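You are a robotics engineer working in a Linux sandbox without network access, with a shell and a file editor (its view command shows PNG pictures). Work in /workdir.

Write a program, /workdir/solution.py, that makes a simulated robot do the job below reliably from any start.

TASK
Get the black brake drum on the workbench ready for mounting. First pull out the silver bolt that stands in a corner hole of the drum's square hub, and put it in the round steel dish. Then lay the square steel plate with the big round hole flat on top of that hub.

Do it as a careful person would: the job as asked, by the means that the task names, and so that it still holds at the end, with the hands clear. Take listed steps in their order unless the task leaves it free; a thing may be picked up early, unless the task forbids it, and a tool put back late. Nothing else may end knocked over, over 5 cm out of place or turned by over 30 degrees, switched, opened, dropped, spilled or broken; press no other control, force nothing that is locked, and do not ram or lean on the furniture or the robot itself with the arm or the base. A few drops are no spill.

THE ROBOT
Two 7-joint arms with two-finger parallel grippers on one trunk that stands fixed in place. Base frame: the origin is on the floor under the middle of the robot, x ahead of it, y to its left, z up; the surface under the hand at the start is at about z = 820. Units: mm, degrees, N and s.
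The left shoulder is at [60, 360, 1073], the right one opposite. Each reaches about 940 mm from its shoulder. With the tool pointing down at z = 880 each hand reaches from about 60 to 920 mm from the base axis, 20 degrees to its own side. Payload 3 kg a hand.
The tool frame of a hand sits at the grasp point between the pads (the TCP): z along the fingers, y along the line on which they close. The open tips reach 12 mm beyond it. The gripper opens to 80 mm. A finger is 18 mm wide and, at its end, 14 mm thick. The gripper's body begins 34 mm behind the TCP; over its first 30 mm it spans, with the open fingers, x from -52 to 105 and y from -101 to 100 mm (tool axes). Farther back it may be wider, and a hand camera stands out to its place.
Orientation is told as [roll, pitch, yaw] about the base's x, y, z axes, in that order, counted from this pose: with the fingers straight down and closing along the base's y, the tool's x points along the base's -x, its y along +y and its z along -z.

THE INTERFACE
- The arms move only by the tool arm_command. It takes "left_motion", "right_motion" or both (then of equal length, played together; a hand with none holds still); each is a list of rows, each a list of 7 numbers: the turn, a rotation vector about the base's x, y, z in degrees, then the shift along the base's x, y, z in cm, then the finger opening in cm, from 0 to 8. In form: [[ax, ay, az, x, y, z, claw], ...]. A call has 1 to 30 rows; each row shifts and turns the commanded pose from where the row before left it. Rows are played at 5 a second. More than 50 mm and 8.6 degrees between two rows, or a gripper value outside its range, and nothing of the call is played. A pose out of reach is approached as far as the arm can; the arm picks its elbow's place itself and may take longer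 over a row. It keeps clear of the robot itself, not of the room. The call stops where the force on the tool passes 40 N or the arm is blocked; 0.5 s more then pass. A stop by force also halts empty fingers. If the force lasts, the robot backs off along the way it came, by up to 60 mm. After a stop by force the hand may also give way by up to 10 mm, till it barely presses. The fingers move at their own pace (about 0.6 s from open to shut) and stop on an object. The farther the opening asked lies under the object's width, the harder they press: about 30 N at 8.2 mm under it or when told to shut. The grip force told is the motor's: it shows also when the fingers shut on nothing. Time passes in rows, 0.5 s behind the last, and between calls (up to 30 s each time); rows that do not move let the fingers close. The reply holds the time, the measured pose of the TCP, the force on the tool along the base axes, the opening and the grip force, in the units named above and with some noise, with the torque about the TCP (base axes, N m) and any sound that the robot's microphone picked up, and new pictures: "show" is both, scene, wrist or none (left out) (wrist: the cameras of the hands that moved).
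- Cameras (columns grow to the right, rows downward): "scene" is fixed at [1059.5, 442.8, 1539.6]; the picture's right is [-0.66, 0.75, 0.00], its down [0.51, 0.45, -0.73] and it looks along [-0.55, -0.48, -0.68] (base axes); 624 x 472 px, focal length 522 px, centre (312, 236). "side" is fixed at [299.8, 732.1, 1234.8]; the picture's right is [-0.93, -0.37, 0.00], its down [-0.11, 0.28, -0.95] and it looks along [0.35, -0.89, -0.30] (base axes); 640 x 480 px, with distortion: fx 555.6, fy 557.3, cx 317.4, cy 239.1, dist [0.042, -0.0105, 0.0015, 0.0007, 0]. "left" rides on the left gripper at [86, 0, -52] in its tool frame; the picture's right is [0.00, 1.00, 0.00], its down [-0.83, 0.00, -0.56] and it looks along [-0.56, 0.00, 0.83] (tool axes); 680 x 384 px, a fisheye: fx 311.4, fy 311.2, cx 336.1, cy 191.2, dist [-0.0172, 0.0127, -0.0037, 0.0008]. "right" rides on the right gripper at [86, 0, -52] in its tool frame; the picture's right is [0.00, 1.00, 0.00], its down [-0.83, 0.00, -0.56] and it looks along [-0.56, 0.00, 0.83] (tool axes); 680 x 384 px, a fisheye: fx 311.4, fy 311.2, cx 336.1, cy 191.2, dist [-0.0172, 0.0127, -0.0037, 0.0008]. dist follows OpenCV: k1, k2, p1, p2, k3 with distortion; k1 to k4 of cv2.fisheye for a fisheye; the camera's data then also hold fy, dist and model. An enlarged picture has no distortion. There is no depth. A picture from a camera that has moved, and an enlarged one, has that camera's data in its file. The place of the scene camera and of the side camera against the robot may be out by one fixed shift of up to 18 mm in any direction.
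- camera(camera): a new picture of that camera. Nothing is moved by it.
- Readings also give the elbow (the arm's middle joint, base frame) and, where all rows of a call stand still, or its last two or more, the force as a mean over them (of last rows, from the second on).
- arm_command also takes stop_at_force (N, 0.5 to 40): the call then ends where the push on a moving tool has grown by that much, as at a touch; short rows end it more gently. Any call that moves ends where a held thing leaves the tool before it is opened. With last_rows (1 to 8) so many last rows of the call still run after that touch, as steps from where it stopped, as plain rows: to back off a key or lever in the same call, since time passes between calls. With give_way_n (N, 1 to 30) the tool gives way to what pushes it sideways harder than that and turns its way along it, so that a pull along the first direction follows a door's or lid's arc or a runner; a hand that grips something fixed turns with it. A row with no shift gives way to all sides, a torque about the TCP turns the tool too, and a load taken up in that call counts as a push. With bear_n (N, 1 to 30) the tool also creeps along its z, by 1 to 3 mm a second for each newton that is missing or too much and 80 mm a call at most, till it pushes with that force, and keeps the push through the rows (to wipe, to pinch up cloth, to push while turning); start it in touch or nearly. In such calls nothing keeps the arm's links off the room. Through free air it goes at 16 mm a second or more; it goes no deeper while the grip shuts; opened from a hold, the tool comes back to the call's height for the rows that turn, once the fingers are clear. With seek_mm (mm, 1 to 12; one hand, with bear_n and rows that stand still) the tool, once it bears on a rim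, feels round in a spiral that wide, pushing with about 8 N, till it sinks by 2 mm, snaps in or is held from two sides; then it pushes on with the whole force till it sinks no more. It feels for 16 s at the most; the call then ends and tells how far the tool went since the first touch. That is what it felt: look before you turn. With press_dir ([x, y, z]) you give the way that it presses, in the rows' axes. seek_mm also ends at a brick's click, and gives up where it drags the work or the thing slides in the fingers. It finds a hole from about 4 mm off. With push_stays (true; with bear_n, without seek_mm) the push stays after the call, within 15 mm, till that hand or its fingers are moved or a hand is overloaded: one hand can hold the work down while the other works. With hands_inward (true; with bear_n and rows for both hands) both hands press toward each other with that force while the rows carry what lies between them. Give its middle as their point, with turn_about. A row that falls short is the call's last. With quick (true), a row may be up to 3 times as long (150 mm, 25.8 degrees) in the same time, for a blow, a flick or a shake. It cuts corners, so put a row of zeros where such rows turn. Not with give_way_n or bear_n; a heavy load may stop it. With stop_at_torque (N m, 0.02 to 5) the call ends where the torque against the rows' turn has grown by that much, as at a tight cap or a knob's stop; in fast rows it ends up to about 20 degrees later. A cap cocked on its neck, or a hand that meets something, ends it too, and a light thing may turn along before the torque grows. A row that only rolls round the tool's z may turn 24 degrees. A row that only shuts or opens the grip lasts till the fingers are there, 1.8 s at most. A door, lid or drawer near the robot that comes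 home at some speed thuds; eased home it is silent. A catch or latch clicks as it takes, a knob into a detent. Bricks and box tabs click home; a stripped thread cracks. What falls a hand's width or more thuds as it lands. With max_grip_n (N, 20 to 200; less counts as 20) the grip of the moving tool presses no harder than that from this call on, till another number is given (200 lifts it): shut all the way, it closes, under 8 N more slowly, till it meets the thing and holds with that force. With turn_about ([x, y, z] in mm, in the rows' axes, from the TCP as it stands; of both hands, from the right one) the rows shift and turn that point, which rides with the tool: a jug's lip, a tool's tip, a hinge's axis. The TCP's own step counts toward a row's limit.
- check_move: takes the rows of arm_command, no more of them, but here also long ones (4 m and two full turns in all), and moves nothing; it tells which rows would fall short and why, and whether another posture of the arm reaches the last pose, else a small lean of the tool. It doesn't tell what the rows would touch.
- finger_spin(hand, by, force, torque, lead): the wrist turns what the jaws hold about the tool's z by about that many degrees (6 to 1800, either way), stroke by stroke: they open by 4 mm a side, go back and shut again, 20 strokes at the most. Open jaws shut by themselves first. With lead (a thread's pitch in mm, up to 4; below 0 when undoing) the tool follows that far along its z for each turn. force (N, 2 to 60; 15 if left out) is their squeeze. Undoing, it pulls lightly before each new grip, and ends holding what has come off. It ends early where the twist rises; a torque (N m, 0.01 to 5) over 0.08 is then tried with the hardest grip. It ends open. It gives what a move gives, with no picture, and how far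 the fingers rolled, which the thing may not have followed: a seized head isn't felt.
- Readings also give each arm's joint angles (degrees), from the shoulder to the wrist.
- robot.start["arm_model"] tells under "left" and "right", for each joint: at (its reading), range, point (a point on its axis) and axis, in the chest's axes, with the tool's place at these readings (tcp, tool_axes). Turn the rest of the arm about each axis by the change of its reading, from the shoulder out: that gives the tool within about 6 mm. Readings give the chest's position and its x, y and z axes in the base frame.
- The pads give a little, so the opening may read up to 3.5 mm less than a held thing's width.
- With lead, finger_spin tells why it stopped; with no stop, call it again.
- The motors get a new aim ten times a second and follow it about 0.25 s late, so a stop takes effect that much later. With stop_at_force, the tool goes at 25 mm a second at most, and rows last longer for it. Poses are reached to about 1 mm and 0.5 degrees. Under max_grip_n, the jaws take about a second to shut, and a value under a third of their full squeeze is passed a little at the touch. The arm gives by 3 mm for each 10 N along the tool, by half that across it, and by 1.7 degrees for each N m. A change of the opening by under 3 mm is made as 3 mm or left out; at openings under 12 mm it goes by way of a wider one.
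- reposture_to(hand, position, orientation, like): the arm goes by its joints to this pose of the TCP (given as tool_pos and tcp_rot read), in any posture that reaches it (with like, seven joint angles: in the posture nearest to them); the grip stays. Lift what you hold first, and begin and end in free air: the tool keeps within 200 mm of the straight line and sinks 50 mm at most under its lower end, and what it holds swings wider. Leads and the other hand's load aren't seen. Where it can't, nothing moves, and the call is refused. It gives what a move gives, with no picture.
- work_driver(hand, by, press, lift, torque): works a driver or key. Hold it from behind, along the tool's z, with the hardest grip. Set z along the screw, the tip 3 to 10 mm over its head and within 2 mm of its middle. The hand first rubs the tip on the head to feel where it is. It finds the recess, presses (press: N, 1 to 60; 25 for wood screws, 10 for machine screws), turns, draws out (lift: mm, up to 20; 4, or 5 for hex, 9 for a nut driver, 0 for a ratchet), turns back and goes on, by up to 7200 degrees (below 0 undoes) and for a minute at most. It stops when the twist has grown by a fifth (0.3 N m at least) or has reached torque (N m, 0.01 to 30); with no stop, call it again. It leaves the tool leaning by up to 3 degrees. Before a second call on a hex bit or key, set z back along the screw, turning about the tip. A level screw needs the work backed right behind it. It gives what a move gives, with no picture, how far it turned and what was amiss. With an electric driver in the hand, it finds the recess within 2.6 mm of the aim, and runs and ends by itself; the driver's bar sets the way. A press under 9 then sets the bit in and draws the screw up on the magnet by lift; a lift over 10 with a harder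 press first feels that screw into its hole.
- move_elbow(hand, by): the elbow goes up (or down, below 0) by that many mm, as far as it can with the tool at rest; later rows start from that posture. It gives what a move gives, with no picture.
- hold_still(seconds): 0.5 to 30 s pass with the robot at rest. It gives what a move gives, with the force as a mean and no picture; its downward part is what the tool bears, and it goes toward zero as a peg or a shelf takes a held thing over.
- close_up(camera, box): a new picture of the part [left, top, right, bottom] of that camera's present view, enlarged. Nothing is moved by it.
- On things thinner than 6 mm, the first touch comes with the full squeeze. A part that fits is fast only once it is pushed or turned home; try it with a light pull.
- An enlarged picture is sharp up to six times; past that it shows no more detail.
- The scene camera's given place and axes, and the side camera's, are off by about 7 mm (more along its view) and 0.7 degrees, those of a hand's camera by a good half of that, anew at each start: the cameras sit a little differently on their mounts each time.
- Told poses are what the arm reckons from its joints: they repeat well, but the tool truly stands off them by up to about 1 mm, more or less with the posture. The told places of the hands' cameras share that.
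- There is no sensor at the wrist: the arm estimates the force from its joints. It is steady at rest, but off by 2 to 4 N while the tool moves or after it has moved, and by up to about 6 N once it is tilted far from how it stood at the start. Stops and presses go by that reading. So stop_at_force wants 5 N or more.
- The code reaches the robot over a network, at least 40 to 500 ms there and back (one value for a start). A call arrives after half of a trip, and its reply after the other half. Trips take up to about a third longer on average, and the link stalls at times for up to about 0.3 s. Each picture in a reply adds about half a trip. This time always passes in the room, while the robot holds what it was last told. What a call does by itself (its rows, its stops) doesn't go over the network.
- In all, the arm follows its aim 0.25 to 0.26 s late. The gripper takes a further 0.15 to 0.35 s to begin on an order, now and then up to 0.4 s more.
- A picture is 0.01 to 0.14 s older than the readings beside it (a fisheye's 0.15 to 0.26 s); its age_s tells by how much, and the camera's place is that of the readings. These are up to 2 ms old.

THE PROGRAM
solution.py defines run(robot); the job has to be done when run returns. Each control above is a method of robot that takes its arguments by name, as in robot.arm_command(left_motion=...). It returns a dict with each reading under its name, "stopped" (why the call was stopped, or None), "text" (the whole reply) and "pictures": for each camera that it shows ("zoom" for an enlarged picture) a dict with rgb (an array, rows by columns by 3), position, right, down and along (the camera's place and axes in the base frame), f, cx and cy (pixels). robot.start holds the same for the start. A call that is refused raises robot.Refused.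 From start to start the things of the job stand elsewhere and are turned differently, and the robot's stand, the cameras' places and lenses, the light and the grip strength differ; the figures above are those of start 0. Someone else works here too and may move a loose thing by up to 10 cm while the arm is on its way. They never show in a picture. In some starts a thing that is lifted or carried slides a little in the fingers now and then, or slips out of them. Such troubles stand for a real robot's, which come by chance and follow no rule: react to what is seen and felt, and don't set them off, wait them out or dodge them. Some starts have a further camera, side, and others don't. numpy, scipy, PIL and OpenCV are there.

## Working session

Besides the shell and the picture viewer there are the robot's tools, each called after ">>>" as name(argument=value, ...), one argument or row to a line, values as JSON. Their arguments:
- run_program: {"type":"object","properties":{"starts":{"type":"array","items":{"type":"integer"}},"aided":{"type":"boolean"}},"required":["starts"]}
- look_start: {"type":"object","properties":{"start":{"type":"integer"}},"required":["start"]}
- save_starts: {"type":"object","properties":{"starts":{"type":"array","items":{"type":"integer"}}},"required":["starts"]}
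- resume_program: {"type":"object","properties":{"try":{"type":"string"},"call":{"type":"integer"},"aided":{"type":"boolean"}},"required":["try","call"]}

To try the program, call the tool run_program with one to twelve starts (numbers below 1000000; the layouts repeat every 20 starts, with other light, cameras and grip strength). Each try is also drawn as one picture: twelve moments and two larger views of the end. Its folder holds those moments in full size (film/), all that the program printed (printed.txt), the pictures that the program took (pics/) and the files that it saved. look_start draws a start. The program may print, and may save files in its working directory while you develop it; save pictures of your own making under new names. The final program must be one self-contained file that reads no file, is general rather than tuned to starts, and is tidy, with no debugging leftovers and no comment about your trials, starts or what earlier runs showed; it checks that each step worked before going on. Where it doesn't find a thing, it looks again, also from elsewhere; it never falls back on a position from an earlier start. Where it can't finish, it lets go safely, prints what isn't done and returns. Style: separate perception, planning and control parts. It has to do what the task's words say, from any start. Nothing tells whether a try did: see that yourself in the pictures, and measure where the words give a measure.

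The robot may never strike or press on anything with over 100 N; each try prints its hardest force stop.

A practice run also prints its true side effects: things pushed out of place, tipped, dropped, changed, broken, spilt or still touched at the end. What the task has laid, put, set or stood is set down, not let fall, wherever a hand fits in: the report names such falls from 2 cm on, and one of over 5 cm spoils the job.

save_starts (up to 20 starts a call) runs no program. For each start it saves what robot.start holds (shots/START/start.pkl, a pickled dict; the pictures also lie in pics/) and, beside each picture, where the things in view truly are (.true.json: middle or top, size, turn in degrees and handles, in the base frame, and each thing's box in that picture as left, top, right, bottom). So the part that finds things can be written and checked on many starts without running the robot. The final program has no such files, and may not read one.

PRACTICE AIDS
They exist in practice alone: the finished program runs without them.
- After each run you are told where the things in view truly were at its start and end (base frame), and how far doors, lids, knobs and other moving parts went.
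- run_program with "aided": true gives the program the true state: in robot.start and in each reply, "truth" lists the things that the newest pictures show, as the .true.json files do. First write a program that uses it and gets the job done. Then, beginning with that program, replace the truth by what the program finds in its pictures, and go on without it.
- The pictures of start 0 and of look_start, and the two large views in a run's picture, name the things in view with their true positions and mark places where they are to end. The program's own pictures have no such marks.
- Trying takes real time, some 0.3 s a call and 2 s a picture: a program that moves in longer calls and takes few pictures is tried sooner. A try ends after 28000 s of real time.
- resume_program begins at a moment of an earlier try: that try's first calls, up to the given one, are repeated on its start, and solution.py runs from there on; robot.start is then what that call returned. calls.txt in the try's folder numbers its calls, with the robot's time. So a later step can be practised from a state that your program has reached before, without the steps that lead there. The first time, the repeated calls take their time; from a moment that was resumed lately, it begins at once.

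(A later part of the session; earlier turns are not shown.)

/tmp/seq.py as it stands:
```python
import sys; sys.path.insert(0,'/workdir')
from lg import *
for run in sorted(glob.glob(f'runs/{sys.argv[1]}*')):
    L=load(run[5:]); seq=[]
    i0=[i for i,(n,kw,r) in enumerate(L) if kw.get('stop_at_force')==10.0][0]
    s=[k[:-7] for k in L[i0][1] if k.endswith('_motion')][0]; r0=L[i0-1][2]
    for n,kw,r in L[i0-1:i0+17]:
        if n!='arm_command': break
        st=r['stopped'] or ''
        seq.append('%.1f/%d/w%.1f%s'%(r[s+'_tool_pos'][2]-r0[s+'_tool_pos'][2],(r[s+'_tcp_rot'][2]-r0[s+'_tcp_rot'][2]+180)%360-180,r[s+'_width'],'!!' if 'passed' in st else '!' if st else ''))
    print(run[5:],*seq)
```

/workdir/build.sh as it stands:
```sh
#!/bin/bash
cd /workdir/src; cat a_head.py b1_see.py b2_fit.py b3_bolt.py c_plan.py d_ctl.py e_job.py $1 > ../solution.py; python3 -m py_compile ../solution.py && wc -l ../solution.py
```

>>> run_program(
  starts=[96,98,90,92,83,67,71,97],
  aided=true,
)

```text
start 96: the program ran to its end; ended at 257 s after 140 calls; force stops 0; side effects: none; picture: runs/041_start96/film.png
truly, at the start (base frame, mm): silver flange bolt middle [651.0, -97.0, 939.0], turned -124.0 degrees; steel parts dish middle [591.0, -362.0, 841.0], turned -111.0 degrees; steel setting plate middle [818.0, 323.0, 825.0], turned -132.0 degrees; right brake drum middle [699.0, -91.0, 888.0], turned -124.0 degrees; nut middle [584.0, -331.0, 838.0], turned -106.0 degrees; washer middle [629.0, -349.0, 835.0], turned -116.0 degrees; nut middle [602.0, -367.0, 838.0], turned -46.0 degrees; nut middle [560.0, -369.0, 838.0], turned -76.0 degrees; washer middle [601.0, -400.0, 835.0], turned -116.0 degrees
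truly, at the end (base frame, mm): silver flange bolt middle [543.0, -352.0, 842.0], turned -37.0 degrees; steel parts dish middle [591.0, -362.0, 841.0], turned -111.0 degrees; steel setting plate middle [700.0, -90.0, 947.0], turned 56.0 degrees; right brake drum middle [699.0, -91.0, 888.0], turned -124.0 degrees
[89 158s] Trouble: the plate is not seen in its place.
[109 196s] mount left 8 [781 281 820.]

start 98: the program ran to its end; ended at 265 s after 159 calls; force stops 0; side effects: none; picture: runs/041_start98/film.png
truly, at the start (base frame, mm): silver flange bolt middle [810.0, -191.0, 939.0], turned 163.0 degrees; steel parts dish middle [489.0, 60.0, 841.0], turned 29.0 degrees; steel setting plate middle [835.0, 247.0, 825.0], turned 113.0 degrees; right brake drum middle [830.0, -236.0, 888.0], turned 163.0 degrees; washer middle [506.0, 96.0, 835.0], turned 24.0 degrees; nut middle [484.0, 71.0, 838.0], turned 94.0 degrees; washer middle [452.0, 75.0, 835.0], turned 24.0 degrees; crumpled paper ball middle [671.0, -461.0, 846.0], turned -135.0 degrees; nut middle [517.0, 45.0, 838.0], turned 64.0 degrees; nut middle [474.0, 32.0, 838.0], turned 34.0 degrees
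truly, at the end (base frame, mm): silver flange bolt middle [505.0, 69.0, 842.0], turned 158.0 degrees; steel parts dish middle [489.0, 60.0, 841.0], turned 29.0 degrees; steel setting plate middle [831.0, -235.0, 947.0], turned 164.0 degrees; right brake drum middle [830.0, -235.0, 888.0], turned 163.0 degrees
[84 132s] Trouble: the plate is not seen in its place.
[101 164s] slide left 10 [869 290 820.]
[130 219s] mount right -8 [691 124 820.]

start 90: the program ran to its end; ended at 196 s after 121 calls; force stops 1, the hardest at 40 N; side effects: none; picture: runs/041_start90/film.png
truly, at the start (base frame, mm): silver flange bolt middle [465.0, 419.0, 939.0], turned 79.0 degrees; steel parts dish middle [315.0, 85.0, 841.0], turned -8.0 degrees; steel setting plate middle [321.0, 652.0, 825.0], turned 61.0 degrees; right brake drum middle [422.0, 394.0, 888.0], turned 79.0 degrees; washer middle [350.0, 103.0, 835.0], turned -13.0 degrees; nut middle [329.0, 56.0, 838.0], turned 27.0 degrees; nut middle [318.0, 97.0, 838.0], turned 57.0 degrees; washer middle [294.0, 119.0, 835.0], turned -13.0 degrees; nut middle [286.0, 71.0, 838.0], turned -3.0 degrees; sponge middle [560.0, 630.0, 836.0]
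truly, at the end (base frame, mm): silver flange bolt middle [344.0, 79.0, 842.0], turned 79.0 degrees; steel parts dish middle [315.0, 85.0, 841.0], turned -8.0 degrees; steel setting plate middle [423.0, 394.0, 947.0], turned 79.0 degrees; right brake drum middle [423.0, 394.0, 888.0], turned 79.0 degrees
[92 151s] mount left 0 [322 652 820.]

start 92: the program ran to its end; ended at 302 s after 173 calls; force stops 0; side effects: none; picture: runs/041_start92/film.png
truly, at the start (base frame, mm): silver flange bolt middle [697.0, -85.0, 939.0], turned -166.0 degrees; steel parts dish middle [451.0, -344.0, 841.0], turned 99.0 degrees; steel setting plate middle [559.0, 365.0, 825.0], turned 43.0 degrees; right brake drum middle [738.0, -113.0, 888.0], turned -166.0 degrees; nut middle [475.0, -322.0, 838.0], turned 134.0 degrees; nut middle [473.0, -368.0, 838.0], turned 104.0 degrees; washer middle [423.0, -316.0, 835.0], turned 94.0 degrees; nut middle [439.0, -345.0, 838.0], turned 164.0 degrees; washer middle [425.0, -374.0, 835.0], turned 94.0 degrees
truly, at the end (base frame, mm): silver flange bolt middle [476.0, -351.0, 842.0], turned -96.0 degrees; steel parts dish middle [451.0, -344.0, 841.0], turned 99.0 degrees; steel setting plate middle [737.0, -114.0, 947.0], turned 5.0 degrees; right brake drum middle [738.0, -113.0, 888.0], turned -166.0 degrees; washer middle [425.0, -374.0, 835.0], turned 94.0 degrees; nut middle [439.0, -345.0, 838.0], turned 164.0 degrees; nut middle [473.0, -368.0, 838.0], turned 104.0 degrees; washer middle [423.0, -316.0, 835.0], turned 94.0 degrees; nut middle [475.0, -322.0, 838.0], turned 134.0 degrees
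[94 160s] Trouble: the plate is not seen in its place.
[115 203s] slide left 0 [526 452 820.]
[143 253s] mount right 0 [534 263 820.]

start 83: the program ran to its end; ended at 371 s after 203 calls; force stops 0; side effects: none; picture: runs/041_start83/film.png
truly, at the start (base frame, mm): silver flange bolt middle [725.0, 98.0, 939.0], turned 41.0 degrees; steel parts dish middle [610.0, -292.0, 841.0], turned 102.0 degrees; steel setting plate middle [892.0, 365.0, 825.0], turned -91.0 degrees; right brake drum middle [676.0, 105.0, 888.0], turned 41.0 degrees; nut middle [633.0, -269.0, 838.0], turned 137.0 degrees; nut middle [598.0, -293.0, 838.0], turned 167.0 degrees; washer middle [581.0, -265.0, 835.0], turned 97.0 degrees; nut middle [633.0, -315.0, 838.0], turned 107.0 degrees; washer middle [586.0, -323.0, 835.0], turned 97.0 degrees; crumpled paper ball middle [742.0, -461.0, 846.0], turned -135.0 degrees
truly, at the end (base frame, mm): silver flange bolt middle [609.0, -271.0, 842.0], turned -108.0 degrees; steel parts dish middle [610.0, -292.0, 841.0], turned 102.0 degrees; steel setting plate middle [678.0, 105.0, 947.0], turned -139.0 degrees; right brake drum middle [676.0, 105.0, 888.0], turned 41.0 degrees
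[45 75s] Trouble: the right arm was stopped (stopped in row 8 (right hand): the held thing left the tool).
[146 269s] slide left 18 [891 366 820.]
[174 322s] mount left -8 [867 285 820.]

start 67: the program ran to its end; ended at 271 s after 136 calls; force stops 0; side effects: none; picture: runs/041_start67/film.png
truly, at the start (base frame, mm): silver flange bolt middle [773.0, -121.0, 939.0], turned 134.0 degrees; steel parts dish middle [406.0, -182.0, 841.0], turned 83.0 degrees; steel setting plate middle [632.0, 107.0, 825.0], turned 38.0 degrees; right brake drum middle [770.0, -170.0, 888.0], turned 135.0 degrees; nut middle [420.0, -211.0, 838.0], turned 88.0 degrees; nut middle [435.0, -168.0, 838.0], turned 118.0 degrees; nut middle [394.0, -180.0, 838.0], turned 148.0 degrees; washer middle [373.0, -204.0, 835.0], turned 78.0 degrees; washer middle [387.0, -148.0, 835.0], turned 78.0 degrees
truly, at the end (base frame, mm): silver flange bolt middle [428.0, -192.0, 842.0], turned 122.0 degrees; steel parts dish middle [406.0, -182.0, 841.0], turned 83.0 degrees; steel setting plate middle [771.0, -171.0, 947.0], turned -45.0 degrees; right brake drum middle [770.0, -170.0, 888.0], turned 135.0 degrees
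[88 172s] Trouble: the plate is not seen in its place.
[108 216s] mount right 0 [568  96 820.]

start 71: the program ran to its end; ended at 176 s after 117 calls; force stops 0; side effects: none; picture: runs/041_start71/film.png
truly, at the start (base frame, mm): silver flange bolt middle [551.0, 269.0, 939.0], turned -87.0 degrees; steel parts dish middle [317.0, 64.0, 841.0], turned 7.0 degrees; steel setting plate middle [295.0, 550.0, 825.0], turned -44.0 degrees; right brake drum middle [586.0, 304.0, 888.0], turned -87.0 degrees; washer middle [346.0, 91.0, 835.0], turned 2.0 degrees; nut middle [338.0, 40.0, 838.0], turned 42.0 degrees; nut middle [317.0, 76.0, 838.0], turned 72.0 degrees; nut middle [293.0, 43.0, 838.0], turned 12.0 degrees; washer middle [288.0, 91.0, 835.0], turned 2.0 degrees
truly, at the end (base frame, mm): silver flange bolt middle [339.0, 64.0, 842.0], turned 64.0 degrees; steel parts dish middle [317.0, 64.0, 841.0], turned 7.0 degrees; steel setting plate middle [587.0, 304.0, 947.0], turned -88.0 degrees; right brake drum middle [586.0, 304.0, 888.0], turned -87.0 degrees
[88 135s] mount left 8 [296 551 820.]

start 97: the program ran to its end; ended at 234 s after 141 calls; force stops 0; side effects: none; picture: runs/041_start97/film.png
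truly, at the start (base frame, mm): silver flange bolt middle [526.0, 434.0, 939.0], turned 99.0 degrees; steel parts dish middle [444.0, 72.0, 841.0], turned -44.0 degrees; steel setting plate middle [333.0, 736.0, 825.0], turned -166.0 degrees; right brake drum middle [495.0, 396.0, 888.0], turned 99.0 degrees; washer middle [483.0, 66.0, 835.0], turned -49.0 degrees; nut middle [453.0, 80.0, 838.0], turned 21.0 degrees; nut middle [438.0, 40.0, 838.0], turned -9.0 degrees; washer middle [447.0, 111.0, 835.0], turned -49.0 degrees; nut middle [413.0, 78.0, 838.0], turned -39.0 degrees; crumpled paper ball middle [801.0, 98.0, 846.0], turned -90.0 degrees; sponge middle [560.0, 630.0, 836.0]
truly, at the end (base frame, mm): silver flange bolt middle [454.0, 48.0, 842.0], turned -160.0 degrees; steel parts dish middle [444.0, 72.0, 841.0], turned -44.0 degrees; steel setting plate middle [496.0, 396.0, 947.0], turned 93.0 degrees; right brake drum middle [495.0, 396.0, 888.0], turned 99.0 degrees
[86 145s] mount left 0 [332 736 820.]
[90 152s] Trouble: the fingers did not get into the plate's hole.
[113 185s] mount left 0 [388 702 820.]
```

```bash
cd /workdir && python3 /tmp/seq.py 041
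```

```text
041_start67 0.0/0/w15.7 12.1/0/w15.4! 12.1/0/w15.4 12.1/0/w15.4 13.6/20/w13.8 27.4/20/w13.8 54.0/20/w13.8
041_start71 0.0/0/w13.9 11.0/0/w14.0! 12.2/0/w14.0 14.2/0/w14.0 14.2/19/w13.9 27.7/19/w13.9 54.1/19/w13.9
041_start83 0.0/0/w15.5 11.2/0/w15.3! 11.3/0/w15.3 13.9/0/w15.3 13.7/19/w15.3 27.2/19/w15.3 54.7/19/w15.3
041_start90 0.0/0/w15.5 11.1/0/w14.0!! 11.1/0/w14.0 11.1/0/w14.0 11.3/19/w14.0 11.3/19/w14.0! 11.3/20/w14.0! 11.3/20/w14.0 14.1/40/w14.0 28.5/40/w14.0 55.0/40/w14.0
041_start92 0.0/0/w15.4 12.5/0/w14.0! 12.5/0/w14.0 12.5/0/w14.0 12.6/19/w14.0 12.7/19/w14.0! 12.7/19/w14.0! 12.7/19/w14.0 16.2/40/w14.0 28.6/40/w14.0 56.3/40/w14.0
041_start96 0.0/0/w14.0 11.2/0/w14.0! 11.2/0/w14.0 11.2/0/w14.0 13.7/20/w13.5 27.7/20/w13.5 54.4/20/w13.5
041_start97 0.0/0/w15.8 11.7/0/w15.8! 12.6/0/w15.8 15.4/0/w15.8 15.1/20/w15.8 26.7/20/w15.8 54.5/20/w15.8
041_start98 0.0/0/w15.5 11.8/0/w18.4! 11.6/0/w15.5 11.6/0/w15.5 14.6/19/w13.7 27.7/19/w13.7 56.1/19/w13.7
```

```bash
cd /workdir && ./build.sh && wc -l solution.py && awk 'length>120' solution.py | wc -l && grep -n "print(" solution.py && python -c "import ast;ast.parse(open('solution.py').read())" && grep -n -i "open(\|pickle\|truth\|imwrite\|start 0\|trial\|debug" solution.py
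```

```text
1845 ../solution.py
1845 solution.py
0
1831:            print(f"Trouble: {trouble}.")
1841:        print(f"Not done: {step.goal}.")
1845:        print(f"The hands are not parked: {trouble}.")
```

```bash
cd /workdir && sed -n 1,520p solution.py
```

```text
"""Get the brake drum ready: move the silver bolt from its hub to the dish, then lay the plate on the hub.

The plate is wider than the jaws open, so it is carried by spreading both fingers inside its big hole.
Parts of this file: geometry, perception, planning, control, and the job that ties them together.
Lengths are in mm, angles in degrees and forces in N; places are in the base frame.
"""
import itertools
from dataclasses import dataclass, field, replace
from functools import cached_property, lru_cache

import cv2
import numpy as np
from scipy import fft, ndimage
from scipy.linalg import block_diag
from scipy.optimize import least_squares
from scipy.spatial.transform import Rotation

# ======================================================================================
# Geometry
# ======================================================================================

BENCH_Z = 820.0                     # nominal; the hand feels for each surface that it works on

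# Sizes of the parts. Heights count from the surface that a part stands on.
CORNER_HOLES = np.array([[32.0, 36.0], [-32.0, 36.0], [-32.0, -36.0], [32.0, -36.0]])
DRUM_RADIUS, DRUM_RIM, DRUM_FACE, DRUM_FITTINGS = 124.3, 94.5, 98.0, 120.0
HUB_HALF, HUB_TOP = (45.3, 49.3), 122.0
BOSS_RADIUS, BOSS_TOP = 22.4, 137.0
BOLT_TOP, BOLT_LENGTH, BOLT_HEAD, FLANGE_RADIUS = 140.0, 41.0, 9.0, 10.5
BOLT_RINGS = np.array([(along, 4.8) for along in np.linspace(-20.5, 9.0, 11)]     # from its middle, and radius
                      + [(9.5, FLANGE_RADIUS), (11.3, FLANGE_RADIUS)] + [(along, 8.2) for along in (14.5, 17.5, 20.5)])
PLATE_HALF, PLATE_THICK, PLATE_RADIUS, BORE_RADIUS = (52.0, 56.0), 10.0, 72.0, 23.5
DISH_RADIUS, DISH_RIM, DISH_FLOOR_RADIUS, DISH_FLOOR = 73.0, 42.0, 61.0, 14.0
CLUTTER_TOP = 55.0                  # small things that lie about on the bench

# The hand, in its tool frame.
TIP_LENGTH, FINGER_HALF_WIDTH = 12.0, 9.0
FINGER_PROFILE = ((TIP_LENGTH, 14), (-4, 14), (-9, 18), (-15, 23), (-21, 27))        # z, and the thickness there
TOOL_DOWN = np.diag([-1.0, 1.0, -1.0])
UP = np.array([0.0, 0.0, 1.0])
SIDES = ("left", "right")


class Trouble(Exception):
    """A step did not work; the text says what was noticed."""


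def turn(axis, degrees):
    return Rotation.from_euler(axis, degrees, degrees=True).as_matrix()


def heading(degrees):
    return np.array([np.cos(np.radians(degrees)), np.sin(np.radians(degrees)), 0.0])


def bearing(vector):
    return float(np.degrees(np.arctan2(vector[1], vector[0])))


def wrap(angle, period=360.0):
    return (angle + period / 2) % period - period / 2


def span(a, b):
    """Level distance between two points, or between rows of points."""
    return np.linalg.norm(np.asarray(a)[..., :2] - np.asarray(b)[..., :2], axis=-1)


def box_points(xs, ys, zs):
    return np.array(list(itertools.product(xs, ys, zs)), float)


def bolt_drop(lean):
    """How far the lowest point of the bolt lies under its middle, when it leans that much from upright."""
    return float((BOLT_RINGS @ (-np.cos(np.radians(lean)), np.sin(np.radians(lean)))).max())


@dataclass(frozen=True)
class Pose:
    """A pose of the tool. It leans only about the line on which the fingers close, so the pads stay upright.

    The yaw is not wrapped, which keeps track of the wrist's winding. A positive tilt raises the camera.
    """
    pos: np.ndarray
    yaw: float
    tilt: float = 0.0

    @cached_property
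    def axes(self):
        return turn("yz", [self.tilt, self.yaw]) @ TOOL_DOWN

    @property
    def tip_drop(self):
        """How far the lowest corner of the finger tips lies under the TCP."""
        tilt = np.radians(self.tilt)
        return TIP_LENGTH * np.cos(tilt) + FINGER_HALF_WIDTH * abs(np.sin(tilt))

    def to_base(self, points):
        return self.pos + np.asarray(points) @ self.axes.T

    def shifted(self, shift):
        return replace(self, pos=self.pos + shift)

    def raised(self, height):
        return self.shifted(UP * height)

    def at_height(self, z):
        return self.raised(z - self.pos[2])

    def swung(self, centre, degrees):
        """This pose turned about the upright line through a point."""
        return Pose(centre + turn("z", degrees) @ (self.pos - centre), self.yaw + degrees, self.tilt)

    def towards(self, other, share):
        return Pose(self.pos + (other.pos - self.pos) * share, self.yaw + (other.yaw - self.yaw) * share,
                    self.tilt + (other.tilt - self.tilt) * share)


@dataclass(frozen=True)
class Place:
    """Where a part is: the middle of its underside, its axes, and how well a picture bears that out (0 to 1)."""
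    pos: np.ndarray
    axes: np.ndarray = field(default_factory=lambda: np.eye(3))
    score: float = 0.0

    @property
    def yaw(self):
        return bearing(self.axes[:, 0])

    @property
    def lean(self):
        return float(np.degrees(np.arccos(np.clip(self.axes[2, 2], -1, 1))))

    def to_base(self, points):
        return self.pos + np.asarray(points) @ self.axes.T

    def to_own(self, points):
        return (np.asarray(points) - self.pos) @ self.axes

    def above(self, height):
        return self.to_base(UP * height)

    def turned(self, degrees):
        return replace(self, axes=turn("z", degrees) @ self.axes)

    def laid_at(self, z):
        """This place, brought upright onto a surface at that height."""
        return Place(np.append(self.pos[:2], z), turn("z", self.yaw), self.score)

    def seen_from(self, frame):
        """This place in the frame of a tool pose or of another place."""
        return replace(self, pos=(self.pos - frame.pos) @ frame.axes, axes=frame.axes.T @ self.axes)

    def carried_by(self, frame):
        """The reverse of seen_from."""
        return replace(self, pos=frame.to_base(self.pos), axes=frame.axes @ self.axes)


# ======================================================================================
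# Perception
# ======================================================================================

@dataclass(frozen=True)
class View:
    """A picture, with the place of its camera. The axes are the picture's right, its down and the line of sight."""
    picture: dict
    tone: np.ndarray
    pos: np.ndarray
    axes: np.ndarray

    @classmethod
    def of(cls, picture):
        grey = picture["rgb"].astype(np.float32).mean(axis=2)
        axes = Rotation.from_matrix(np.column_stack([picture[key] for key in ("right", "down", "along")]))
        return cls(picture, cv2.GaussianBlur(np.log(grey + 14), (0, 0), 0.6), np.array(picture["position"], float),
                   axes.as_matrix())

    def remounted(self, mount):
        """The view with its camera shifted and turned in its own frame; mount holds the shift and the turn."""
        spin = Rotation.from_rotvec(mount[3:], degrees=True).as_matrix()
        return replace(self, pos=self.pos + self.axes @ mount[:3], axes=self.axes @ spin)

    def without(self, points):
        """The view with the region blanked out that the points enclose: what a held thing hides."""
        tone = self.tone.copy()
        cv2.fillConvexPoly(tone, cv2.convexHull(np.rint(self.project(points)).astype(np.int32)), np.nan)
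        return replace(self, tone=tone)

    def project(self, points):
        x, y, z = np.moveaxis((np.asarray(points) - self.pos) @ self.axes, -1, 0)
        lens = self.picture
        if lens.get("model") == "fisheye":
            radius = np.hypot(x, y) + 1e-9
            angle = np.arctan2(radius, z)
            scale = angle * np.polyval([*lens["dist"][::-1], 1], np.minimum(angle, 1.5) ** 2) / radius
            u, v = x * scale, y * scale
        else:
            u, v = (np.clip(part / np.maximum(z, 1e-3), -2, 2) for part in (x, y))
            if "dist" in lens:
                k1, k2, p1, p2, k3 = lens["dist"]
                r2 = u * u + v * v
                scale = np.polyval([k3, k2, k1, 1], r2)
                u, v = (u * scale + 2 * p1 * u * v + p2 * (r2 + 2 * u * u),
                        v * scale + 2 * p2 * u * v + p1 * (r2 + 2 * v * v))
        return np.stack([lens["cx"] + lens["f"] * u, lens["cy"] + lens.get("fy", lens["f"]) * v], axis=-1)

    def sample(self, points, image=None):
        """The tones (or the values of another image) at a grid of points; NaN outside the picture."""
        pixels = self.project(points).astype(np.float32)
        return cv2.remap(self.tone if image is None else image, pixels[..., 0], pixels[..., 1], cv2.INTER_LINEAR,
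                         borderValue=(np.nan,) * 3)


@dataclass(frozen=True)
class Outline:
    """Points on level edges of a part, in its own frame. Where `signed`, the normal points from dark to bright."""
    points: np.ndarray
    normals: np.ndarray
    signed: np.ndarray
    weights: np.ndarray

    def __add__(self, other):
        return Outline(*(np.concatenate(pair) for pair in zip(vars(self).values(), vars(other).values())))

    def __getitem__(self, chosen):
        return Outline(*(values[chosen] for values in vars(self).values()))


def edge(points, normals, height, inside, weight):
    """A closed edge with outward normals. inside: 1 if it is brighter there, -1 if darker, 0 if either may be."""
    count = len(points)
    return Outline(np.column_stack([points, np.full(count, height)]),
                   np.column_stack([normals, np.zeros(count)]) * (-inside or 1),
                   np.full(count, bool(inside)), np.full(count, weight / count))


def circle(radius, height, inside=0, weight=1.0, centre=(0, 0)):
    angles = np.linspace(0, 2 * np.pi, int(np.clip(radius * 1.6, 14, 90)), endpoint=False)
    normals = np.column_stack([np.cos(angles), np.sin(angles)])
    return edge(centre + radius * normals, normals, height, inside, weight)


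def square(half, height, inside, weight, corner):
    points, normals = [], []
    for sx, sy in itertools.product((1, -1), repeat=2):
        x, y = half[0] - corner, half[1] - corner
        bend = [(np.cos(a), np.sin(a)) for a in np.radians((20, 45, 70))]
        way = [(1, 0)] * 8 + bend + [(0, 1)] * 8
        steps = (np.arange(8) + 0.5) / 8
        core = [(x, y * s) for s in steps] + [(x, y)] * 3 + [(x * s, y) for s in steps]
        points.append((np.array(core) + corner * np.array(way)) * (sx, sy))
        normals.append(np.array(way) * (sx, sy))
    return edge(np.vstack(points), np.vstack(normals), height, inside, weight)


def corner_holes(radius, height, weight):
    holes = [circle(radius, height, -1, weight / 4, centre) for centre in CORNER_HOLES]
    return sum(holes[1:], holes[0])


@dataclass(frozen=True)
class Part:
    """How a part looks from close by and from afar, and the score that it reaches at least from afar."""
    name: str
    top: float
    outline: Outline
    rough_outline: Outline
    rough_score: float
    yaws: tuple = tuple(np.arange(0.0, 180.0, 3.0))


HUB_EDGES = (corner_holes(5.0, HUB_TOP, 0.35) + square(HUB_HALF, HUB_TOP, 1, 0.4, 14.5)
             + circle(BOSS_RADIUS, BOSS_TOP - 4, 1, 0.25))
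PLATE_EDGES = (corner_holes(5.8, PLATE_THICK, 0.4) + square(PLATE_HALF, PLATE_THICK, 0, 0.35, 12.5)
               + circle(BORE_RADIUS, PLATE_THICK, 0, 0.25))
DISH_EDGES = circle(DISH_RADIUS + 1.2, DISH_RIM, 0, 0.6) + circle(DISH_FLOOR_RADIUS + 2, DISH_FLOOR - 1.5, 0, 0.4)
DRUM_EDGE = circle(DRUM_RADIUS, DRUM_RIM, 0, 0.5)
DRUM = Part("drum", HUB_TOP, HUB_EDGES, HUB_EDGES + DRUM_EDGE, 0.42)
PLATE = Part("plate", PLATE_THICK, PLATE_EDGES, PLATE_EDGES, 0.55)
DISH = Part("dish", DISH_FLOOR, DISH_EDGES, DISH_EDGES, 0.55, (0.0,))
SURE = 0.62                         # the share of an outline that has to fit in a close view


def level_grid(low, high, step):
    """Points of a level grid between two corners, at the height of the first; rows run along x, columns along y."""
    x, y = np.meshgrid(np.arange(low[0], high[0], step), np.arange(low[1], high[1], step), indexing="ij")
    return np.dstack([x, y, np.full(x.shape, low[2])])


def look_up(grid, values, points):
    """What the values on a level grid come to at the points."""
    cells = (np.asarray(points) - grid[0, 0])[..., :2] / span(grid[1, 0], grid[0, 0])
    return ndimage.map_coordinates(values, np.moveaxis(cells, -1, 0), order=1)


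def edge_field(view, grid, faint=0.02):
    """The direction of the edge at each point of the grid as a complex number, of length near 1 for a clear edge."""
    tone = cv2.GaussianBlur(view.sample(grid), (0, 0), 0.8)
    along_x, along_y = np.gradient(tone)
    slope = np.nan_to_num(along_x + 1j * along_y)
    return (slope / np.sqrt(abs(slope) ** 2 + faint ** 2)).astype(np.complex64)


def search(view, outline, low, high, step, yaws=(0.0,), count=1):
    """The best places of an upright part between two corners; the first corner gives the height it stands at."""
    margin = span(outline.points, (0, 0)).max() + 3 * step
    grid = level_grid(np.subtract(low, (margin, margin, 0)), np.add(high, (margin, margin, 0)), step)
    shape = [fft.next_fast_len(size) for size in grid.shape[:2]]
    layers = []
    for height, signed in sorted(set(zip(outline.points[:, 2], outline.signed))):
        edges = edge_field(view, grid + height * UP)
        chosen = (outline.points[:, 2] == height) & (outline.signed == signed)
        edges = edges if signed else ndimage.gaussian_filter(edges ** 2, 1.0)
        layers.append((outline[chosen], 1 if signed else 2, fft.fft2(edges, shape) / float(outline.weights.sum())))
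    best, best_yaw = np.full(grid.shape[:2], -1.0), np.zeros(grid.shape[:2])
    for yaw in yaws:
        spectrum, spin = 0, np.exp(1j * np.radians(yaw))
        for part, power, edges in layers:
            cells = (part.points[:, 0] + 1j * part.points[:, 1]) * spin / step
            template = np.zeros(shape, np.complex64)
            np.add.at(template, (np.rint(cells.real).astype(int), np.rint(cells.imag).astype(int)),
                      part.weights * ((part.normals[:, 0] + 1j * part.normals[:, 1]) * spin) ** power)
            spectrum = spectrum + edges * np.conj(fft.fft2(template))
        scores = fft.ifft2(spectrum).real[:grid.shape[0], :grid.shape[1]]
        best, best_yaw = np.maximum(scores, best), np.where(scores > best, yaw, best_yaw)
    best[np.any((grid < low)[..., :2] | (grid > high)[..., :2], axis=-1)] = -1
    places = []
    for _ in range(count):
        cell = np.unravel_index(np.argmax(best), best.shape)
        places.append(Place(grid[cell], turn("z", best_yaw[cell]), float(best[cell])))
        best[span(grid, grid[cell]) < margin / 2] = -1
    return places


@dataclass(frozen=True)
class Match:
    """Points of an outline, and the edges that were found for them in a view: a pixel and the way across it."""
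    outline: Outline
    pixels: np.ndarray
    across: np.ndarray

    def __getitem__(self, chosen):
        return Match(self.outline[chosen], self.pixels[chosen], self.across[chosen])

    def misses(self, view, place):
        return ((view.project(place.to_base(self.outline.points)) - self.pixels) * self.across).sum(axis=1)


def trace(view, outline, place, within):
    """Looks for the edge of each point of the outline, up to `within` mm to either side of where it should be."""
    offsets = np.arange(-within - 0.4, within + 0.5, 0.2)
    lines = place.to_base(outline.points[:, None] + offsets[:, None] * outline.normals[:, None])
    pixels = view.project(lines)
    stride = np.linalg.norm(pixels[:, -1] - pixels[:, 0], axis=1) / len(offsets) + 1e-9
    slope = ndimage.gaussian_filter1d(view.sample(lines), 1.5, axis=1, order=1, mode="nearest")
    slope = np.nan_to_num(slope) / stride[:, None]
    slope = np.where(outline.signed[:, None], slope, abs(slope))
    peaks = (slope == ndimage.maximum_filter1d(slope, 3, axis=1)) & (slope > 0.015) & (abs(offsets) <= within)
    best = np.argmax(peaks * slope * np.exp(-(offsets / within) ** 2), axis=1)
    found = np.flatnonzero(peaks.any(axis=1))
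    points = lines[found, best[found]]
    along = view.project(points + np.cross(UP, outline.normals[found]) @ place.axes.T * 0.5) - view.project(points)
    across = along[:, ::-1] * (1, -1) / np.linalg.norm(along, axis=1, keepdims=True)
    return Match(outline[found], pixels[found, best[found]], across)


def nudged(place, change):
    """The place shifted by change[:3], and turned by the rotation vector change[3:]."""
    return replace(place, pos=place.pos + change[:3],
                   axes=Rotation.from_rotvec(change[3:], degrees=True).as_matrix() @ place.axes)


def weighed(match, misses, pixel_noise=0.7, worth=12.0):
    """Residuals in which stray edges count for little, and a whole outline as much as `worth` sure points."""
    return np.sign(misses) * np.sqrt(worth * match.outline.weights * np.log1p((misses / pixel_noise) ** 2))


def share_shown(view, outline, place):
    """The share of an outline that lies within the picture."""
    return np.average(np.isfinite(view.sample(place.to_base(outline.points)[None])[0]), weights=outline.weights)


def refine(view, outline, guess, leeway):
    """Fits the outline to the edges in the view. leeway: how far each of the six values of a nudge may be off."""
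    change = np.zeros(6)
    for within in (4.0, 3.0, 2.0, 1.4):
        match = trace(view, outline, nudged(guess, change * leeway), within)
        change = least_squares(lambda c: np.append(
            weighed(match, match.misses(view, nudged(guess, c * leeway)), within / 2), c), change, max_nfev=12).x
    place = nudged(guess, change * leeway)
    match = match[abs(match.misses(view, place)) < 1.3]
    fitting = match.outline.weights.sum() / outline.weights.sum()
    return replace(place, score=float(fitting / max(share_shown(view, outline, place), 0.75))), match


def locate(view, outline, near, within, heights=(0.0,), yaws=np.arange(0.0, 180.0, 4.0), lean=0.3):
    """The place of a part up to `within` mm from a point, at about one of the heights over it, and its match."""
    corner = np.array([within, within, 0.0])
    guess = max((search(view, outline, near + height * UP - corner, near + height * UP + corner, 1.5, yaws)[0]
                 for height in heights), key=lambda place: place.score)
    guesses = [guess, guess.turned(90)] if np.ptp(yaws) > 90 else [guess]
    leeway = np.array([10, 10, 5, lean, lean, 10])
    return max((refine(view, outline, guess, leeway) for guess in guesses), key=lambda fit: fit[0].score)


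class Eye:
    """The camera on one hand. It learns how it truly sits from views, from several sides, of parts that stand still.

    Its state holds the camera's mount, and then the x, y and yaw of the part that it saw last.
    """

    def __init__(self):
        self.state = np.zeros(9)
        self.covariance = np.diag([2.5, 2.5, 6.0, 0.3, 0.3, 0.3, 1e3, 1e3, 1e3]) ** 2
        self.trained = False

    def view(self, picture):
        return View.of(picture).remounted(self.state[:6])

    def find(self, picture, part, near, within):
        """The place of an upright part that stands at the height of `near`, or None."""
        heights = (0.0,) if self.trained else (-12.0, -6.0, 0.0, 6.0, 12.0)
        place, match = locate(self.view(picture), part.outline, near, within, heights, part.yaws)
        if place.score < SURE or abs(place.pos[2] - near[2]) > (5 if self.trained else 22):
            return None
        self.learn(View.of(picture), match, place, near[2])
        return Place(np.append(self.state[6:8], near[2]), turn("z", self.state[8]), place.score)

    def learn(self, view, match, place, z):
        """Takes in a sighting, as a further one of the last part unless that would fit badly."""
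        def residuals(state, mean, root):
            part = Place(np.append(state[6:8], z), turn("z", state[8]))
            misses = match.misses(view.remounted(state[:6]), part) * np.sqrt(20 * match.outline.weights)
            return np.append(misses, root @ (state - mean))

        start = np.array([*self.state[:6], *place.pos[:2], place.yaw])
        last = np.append(self.state[:8], place.yaw + wrap(self.state[8] - place.yaw, 180))
        priors = ((start, block_diag(self.covariance[:6, :6], 1e4 * np.eye(3))),
                  (last, self.covariance + np.diag([0] * 6 + [0.2, 0.2, 0.05])))
        anew, again = (least_squares(residuals, start, args=(mean, np.linalg.cholesky(np.linalg.inv(spread)).T))
                       for mean, spread in priors)
        fit = again if again.cost < anew.cost + 8 else anew
        self.state, self.covariance, self.trained = fit.x, np.linalg.inv(fit.jac.T @ fit.jac), True


def rough_places(view, part, z, count=3):
    """Likely places of a part anywhere on the bench, best first."""
    places = search(view, part.rough_outline, (150, -950, z), (1150, 950, z), 2.5, part.yaws[::2], 12)
    if part is DISH:
        places = [replace(place, score=place.score + glitter(view, place.above(DISH_FLOOR + 8))) for place in places]
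    return sorted((place for place in places if place.score > part.rough_score), key=lambda place: -place.score)[:count]


def rough_place_near(view, part, known):
    """Where a far camera, which is a little off, shows a part whose place is known; or None."""
    return next((place for place in rough_places(view, part, BENCH_Z) if span(place.pos, known.pos) < 70), None)


def glitter(view, centre):
    """How much detail, other than plain edges, there is about a point. The shiny dish has a lot, painted rings none."""
    grid = level_grid(centre - (60, 60, 0), centre + (60, 60, 0), 2.0)
    edges = edge_field(view, grid, 0.03)
    detail = ndimage.gaussian_filter(abs(edges) ** 2, 4) - abs(ndimage.gaussian_filter(edges ** 2, 4))
    return float(detail[span(grid, centre) < 50].mean())


def open_holes(view, drum):
    """Tells for each corner hole of the hub whether the view shows it empty: dark, against a lighter rim."""
    def tones(radius, centre):
        return view.sample(drum.to_base(circle(radius, HUB_TOP, centre=centre).points)[None])

    return np.array([np.percentile(tones(7.5, hole), 25) - np.median(tones(3, hole)) > 0.35 for hole in CORNER_HOLES])


@dataclass(frozen=True)
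class Chart:
    """Which cells of a level grid are taken."""
    grid: np.ndarray
    taken: np.ndarray

    @property
    def step(self):
        return self.grid[1, 0, 0] - self.grid[0, 0, 0]

    @cached_property
    def distances(self):
        return ndimage.distance_transform_edt(np.pad(~self.taken, 1))[1:-1, 1:-1] * self.step

    def room(self, points):
        """The distance of points from the nearest taken cell."""
        return look_up(self.grid, self.distances, points)

    def share_taken(self, points):
        return float(np.mean(self.room(points) < 1))

    def near(self, points, radius):
        return span(self.grid[..., None, :], points).min(axis=-1) < radius

    def blocked(self, points, radius):
        """The chart with the cells taken that lie that near to any of the points."""
        return replace(self, taken=self.taken | self.near(points, radius))

    def without(self, points, radius):
        """The chart with the cells freed that lie that near to any of the points."""
        return replace(self, taken=self.taken & ~self.near(points, radius))


def dish_chart(view, dish):
    """What lies on the floor of the dish, told by its fine detail from the smooth sheen of the steel."""
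    middle = dish.above(DISH_FLOOR + 4)
    grid = level_grid(middle - (70, 70, 0), middle + (70, 70, 0), 0.5)
    tone = view.sample(grid)
    fine = ndimage.gaussian_filter(tone, 1.0) - ndimage.gaussian_filter(tone, 3.5)
    busy = ~(ndimage.gaussian_filter(fine ** 2, 3) < 0.04 ** 2) & (span(grid, middle) < DISH_FLOOR_RADIUS - 5)
    brush = cv2.getStructuringElement(cv2.MORPH_ELLIPSE, (11, 11))
    things = cv2.morphologyEx(cv2.morphologyEx(np.uint8(busy), cv2.MORPH_CLOSE, brush), cv2.MORPH_OPEN, brush)
    return Chart(grid, (things > 0) | (span(grid, middle) > DISH_FLOOR_RADIUS))


def bench_chart(view, plate):
```

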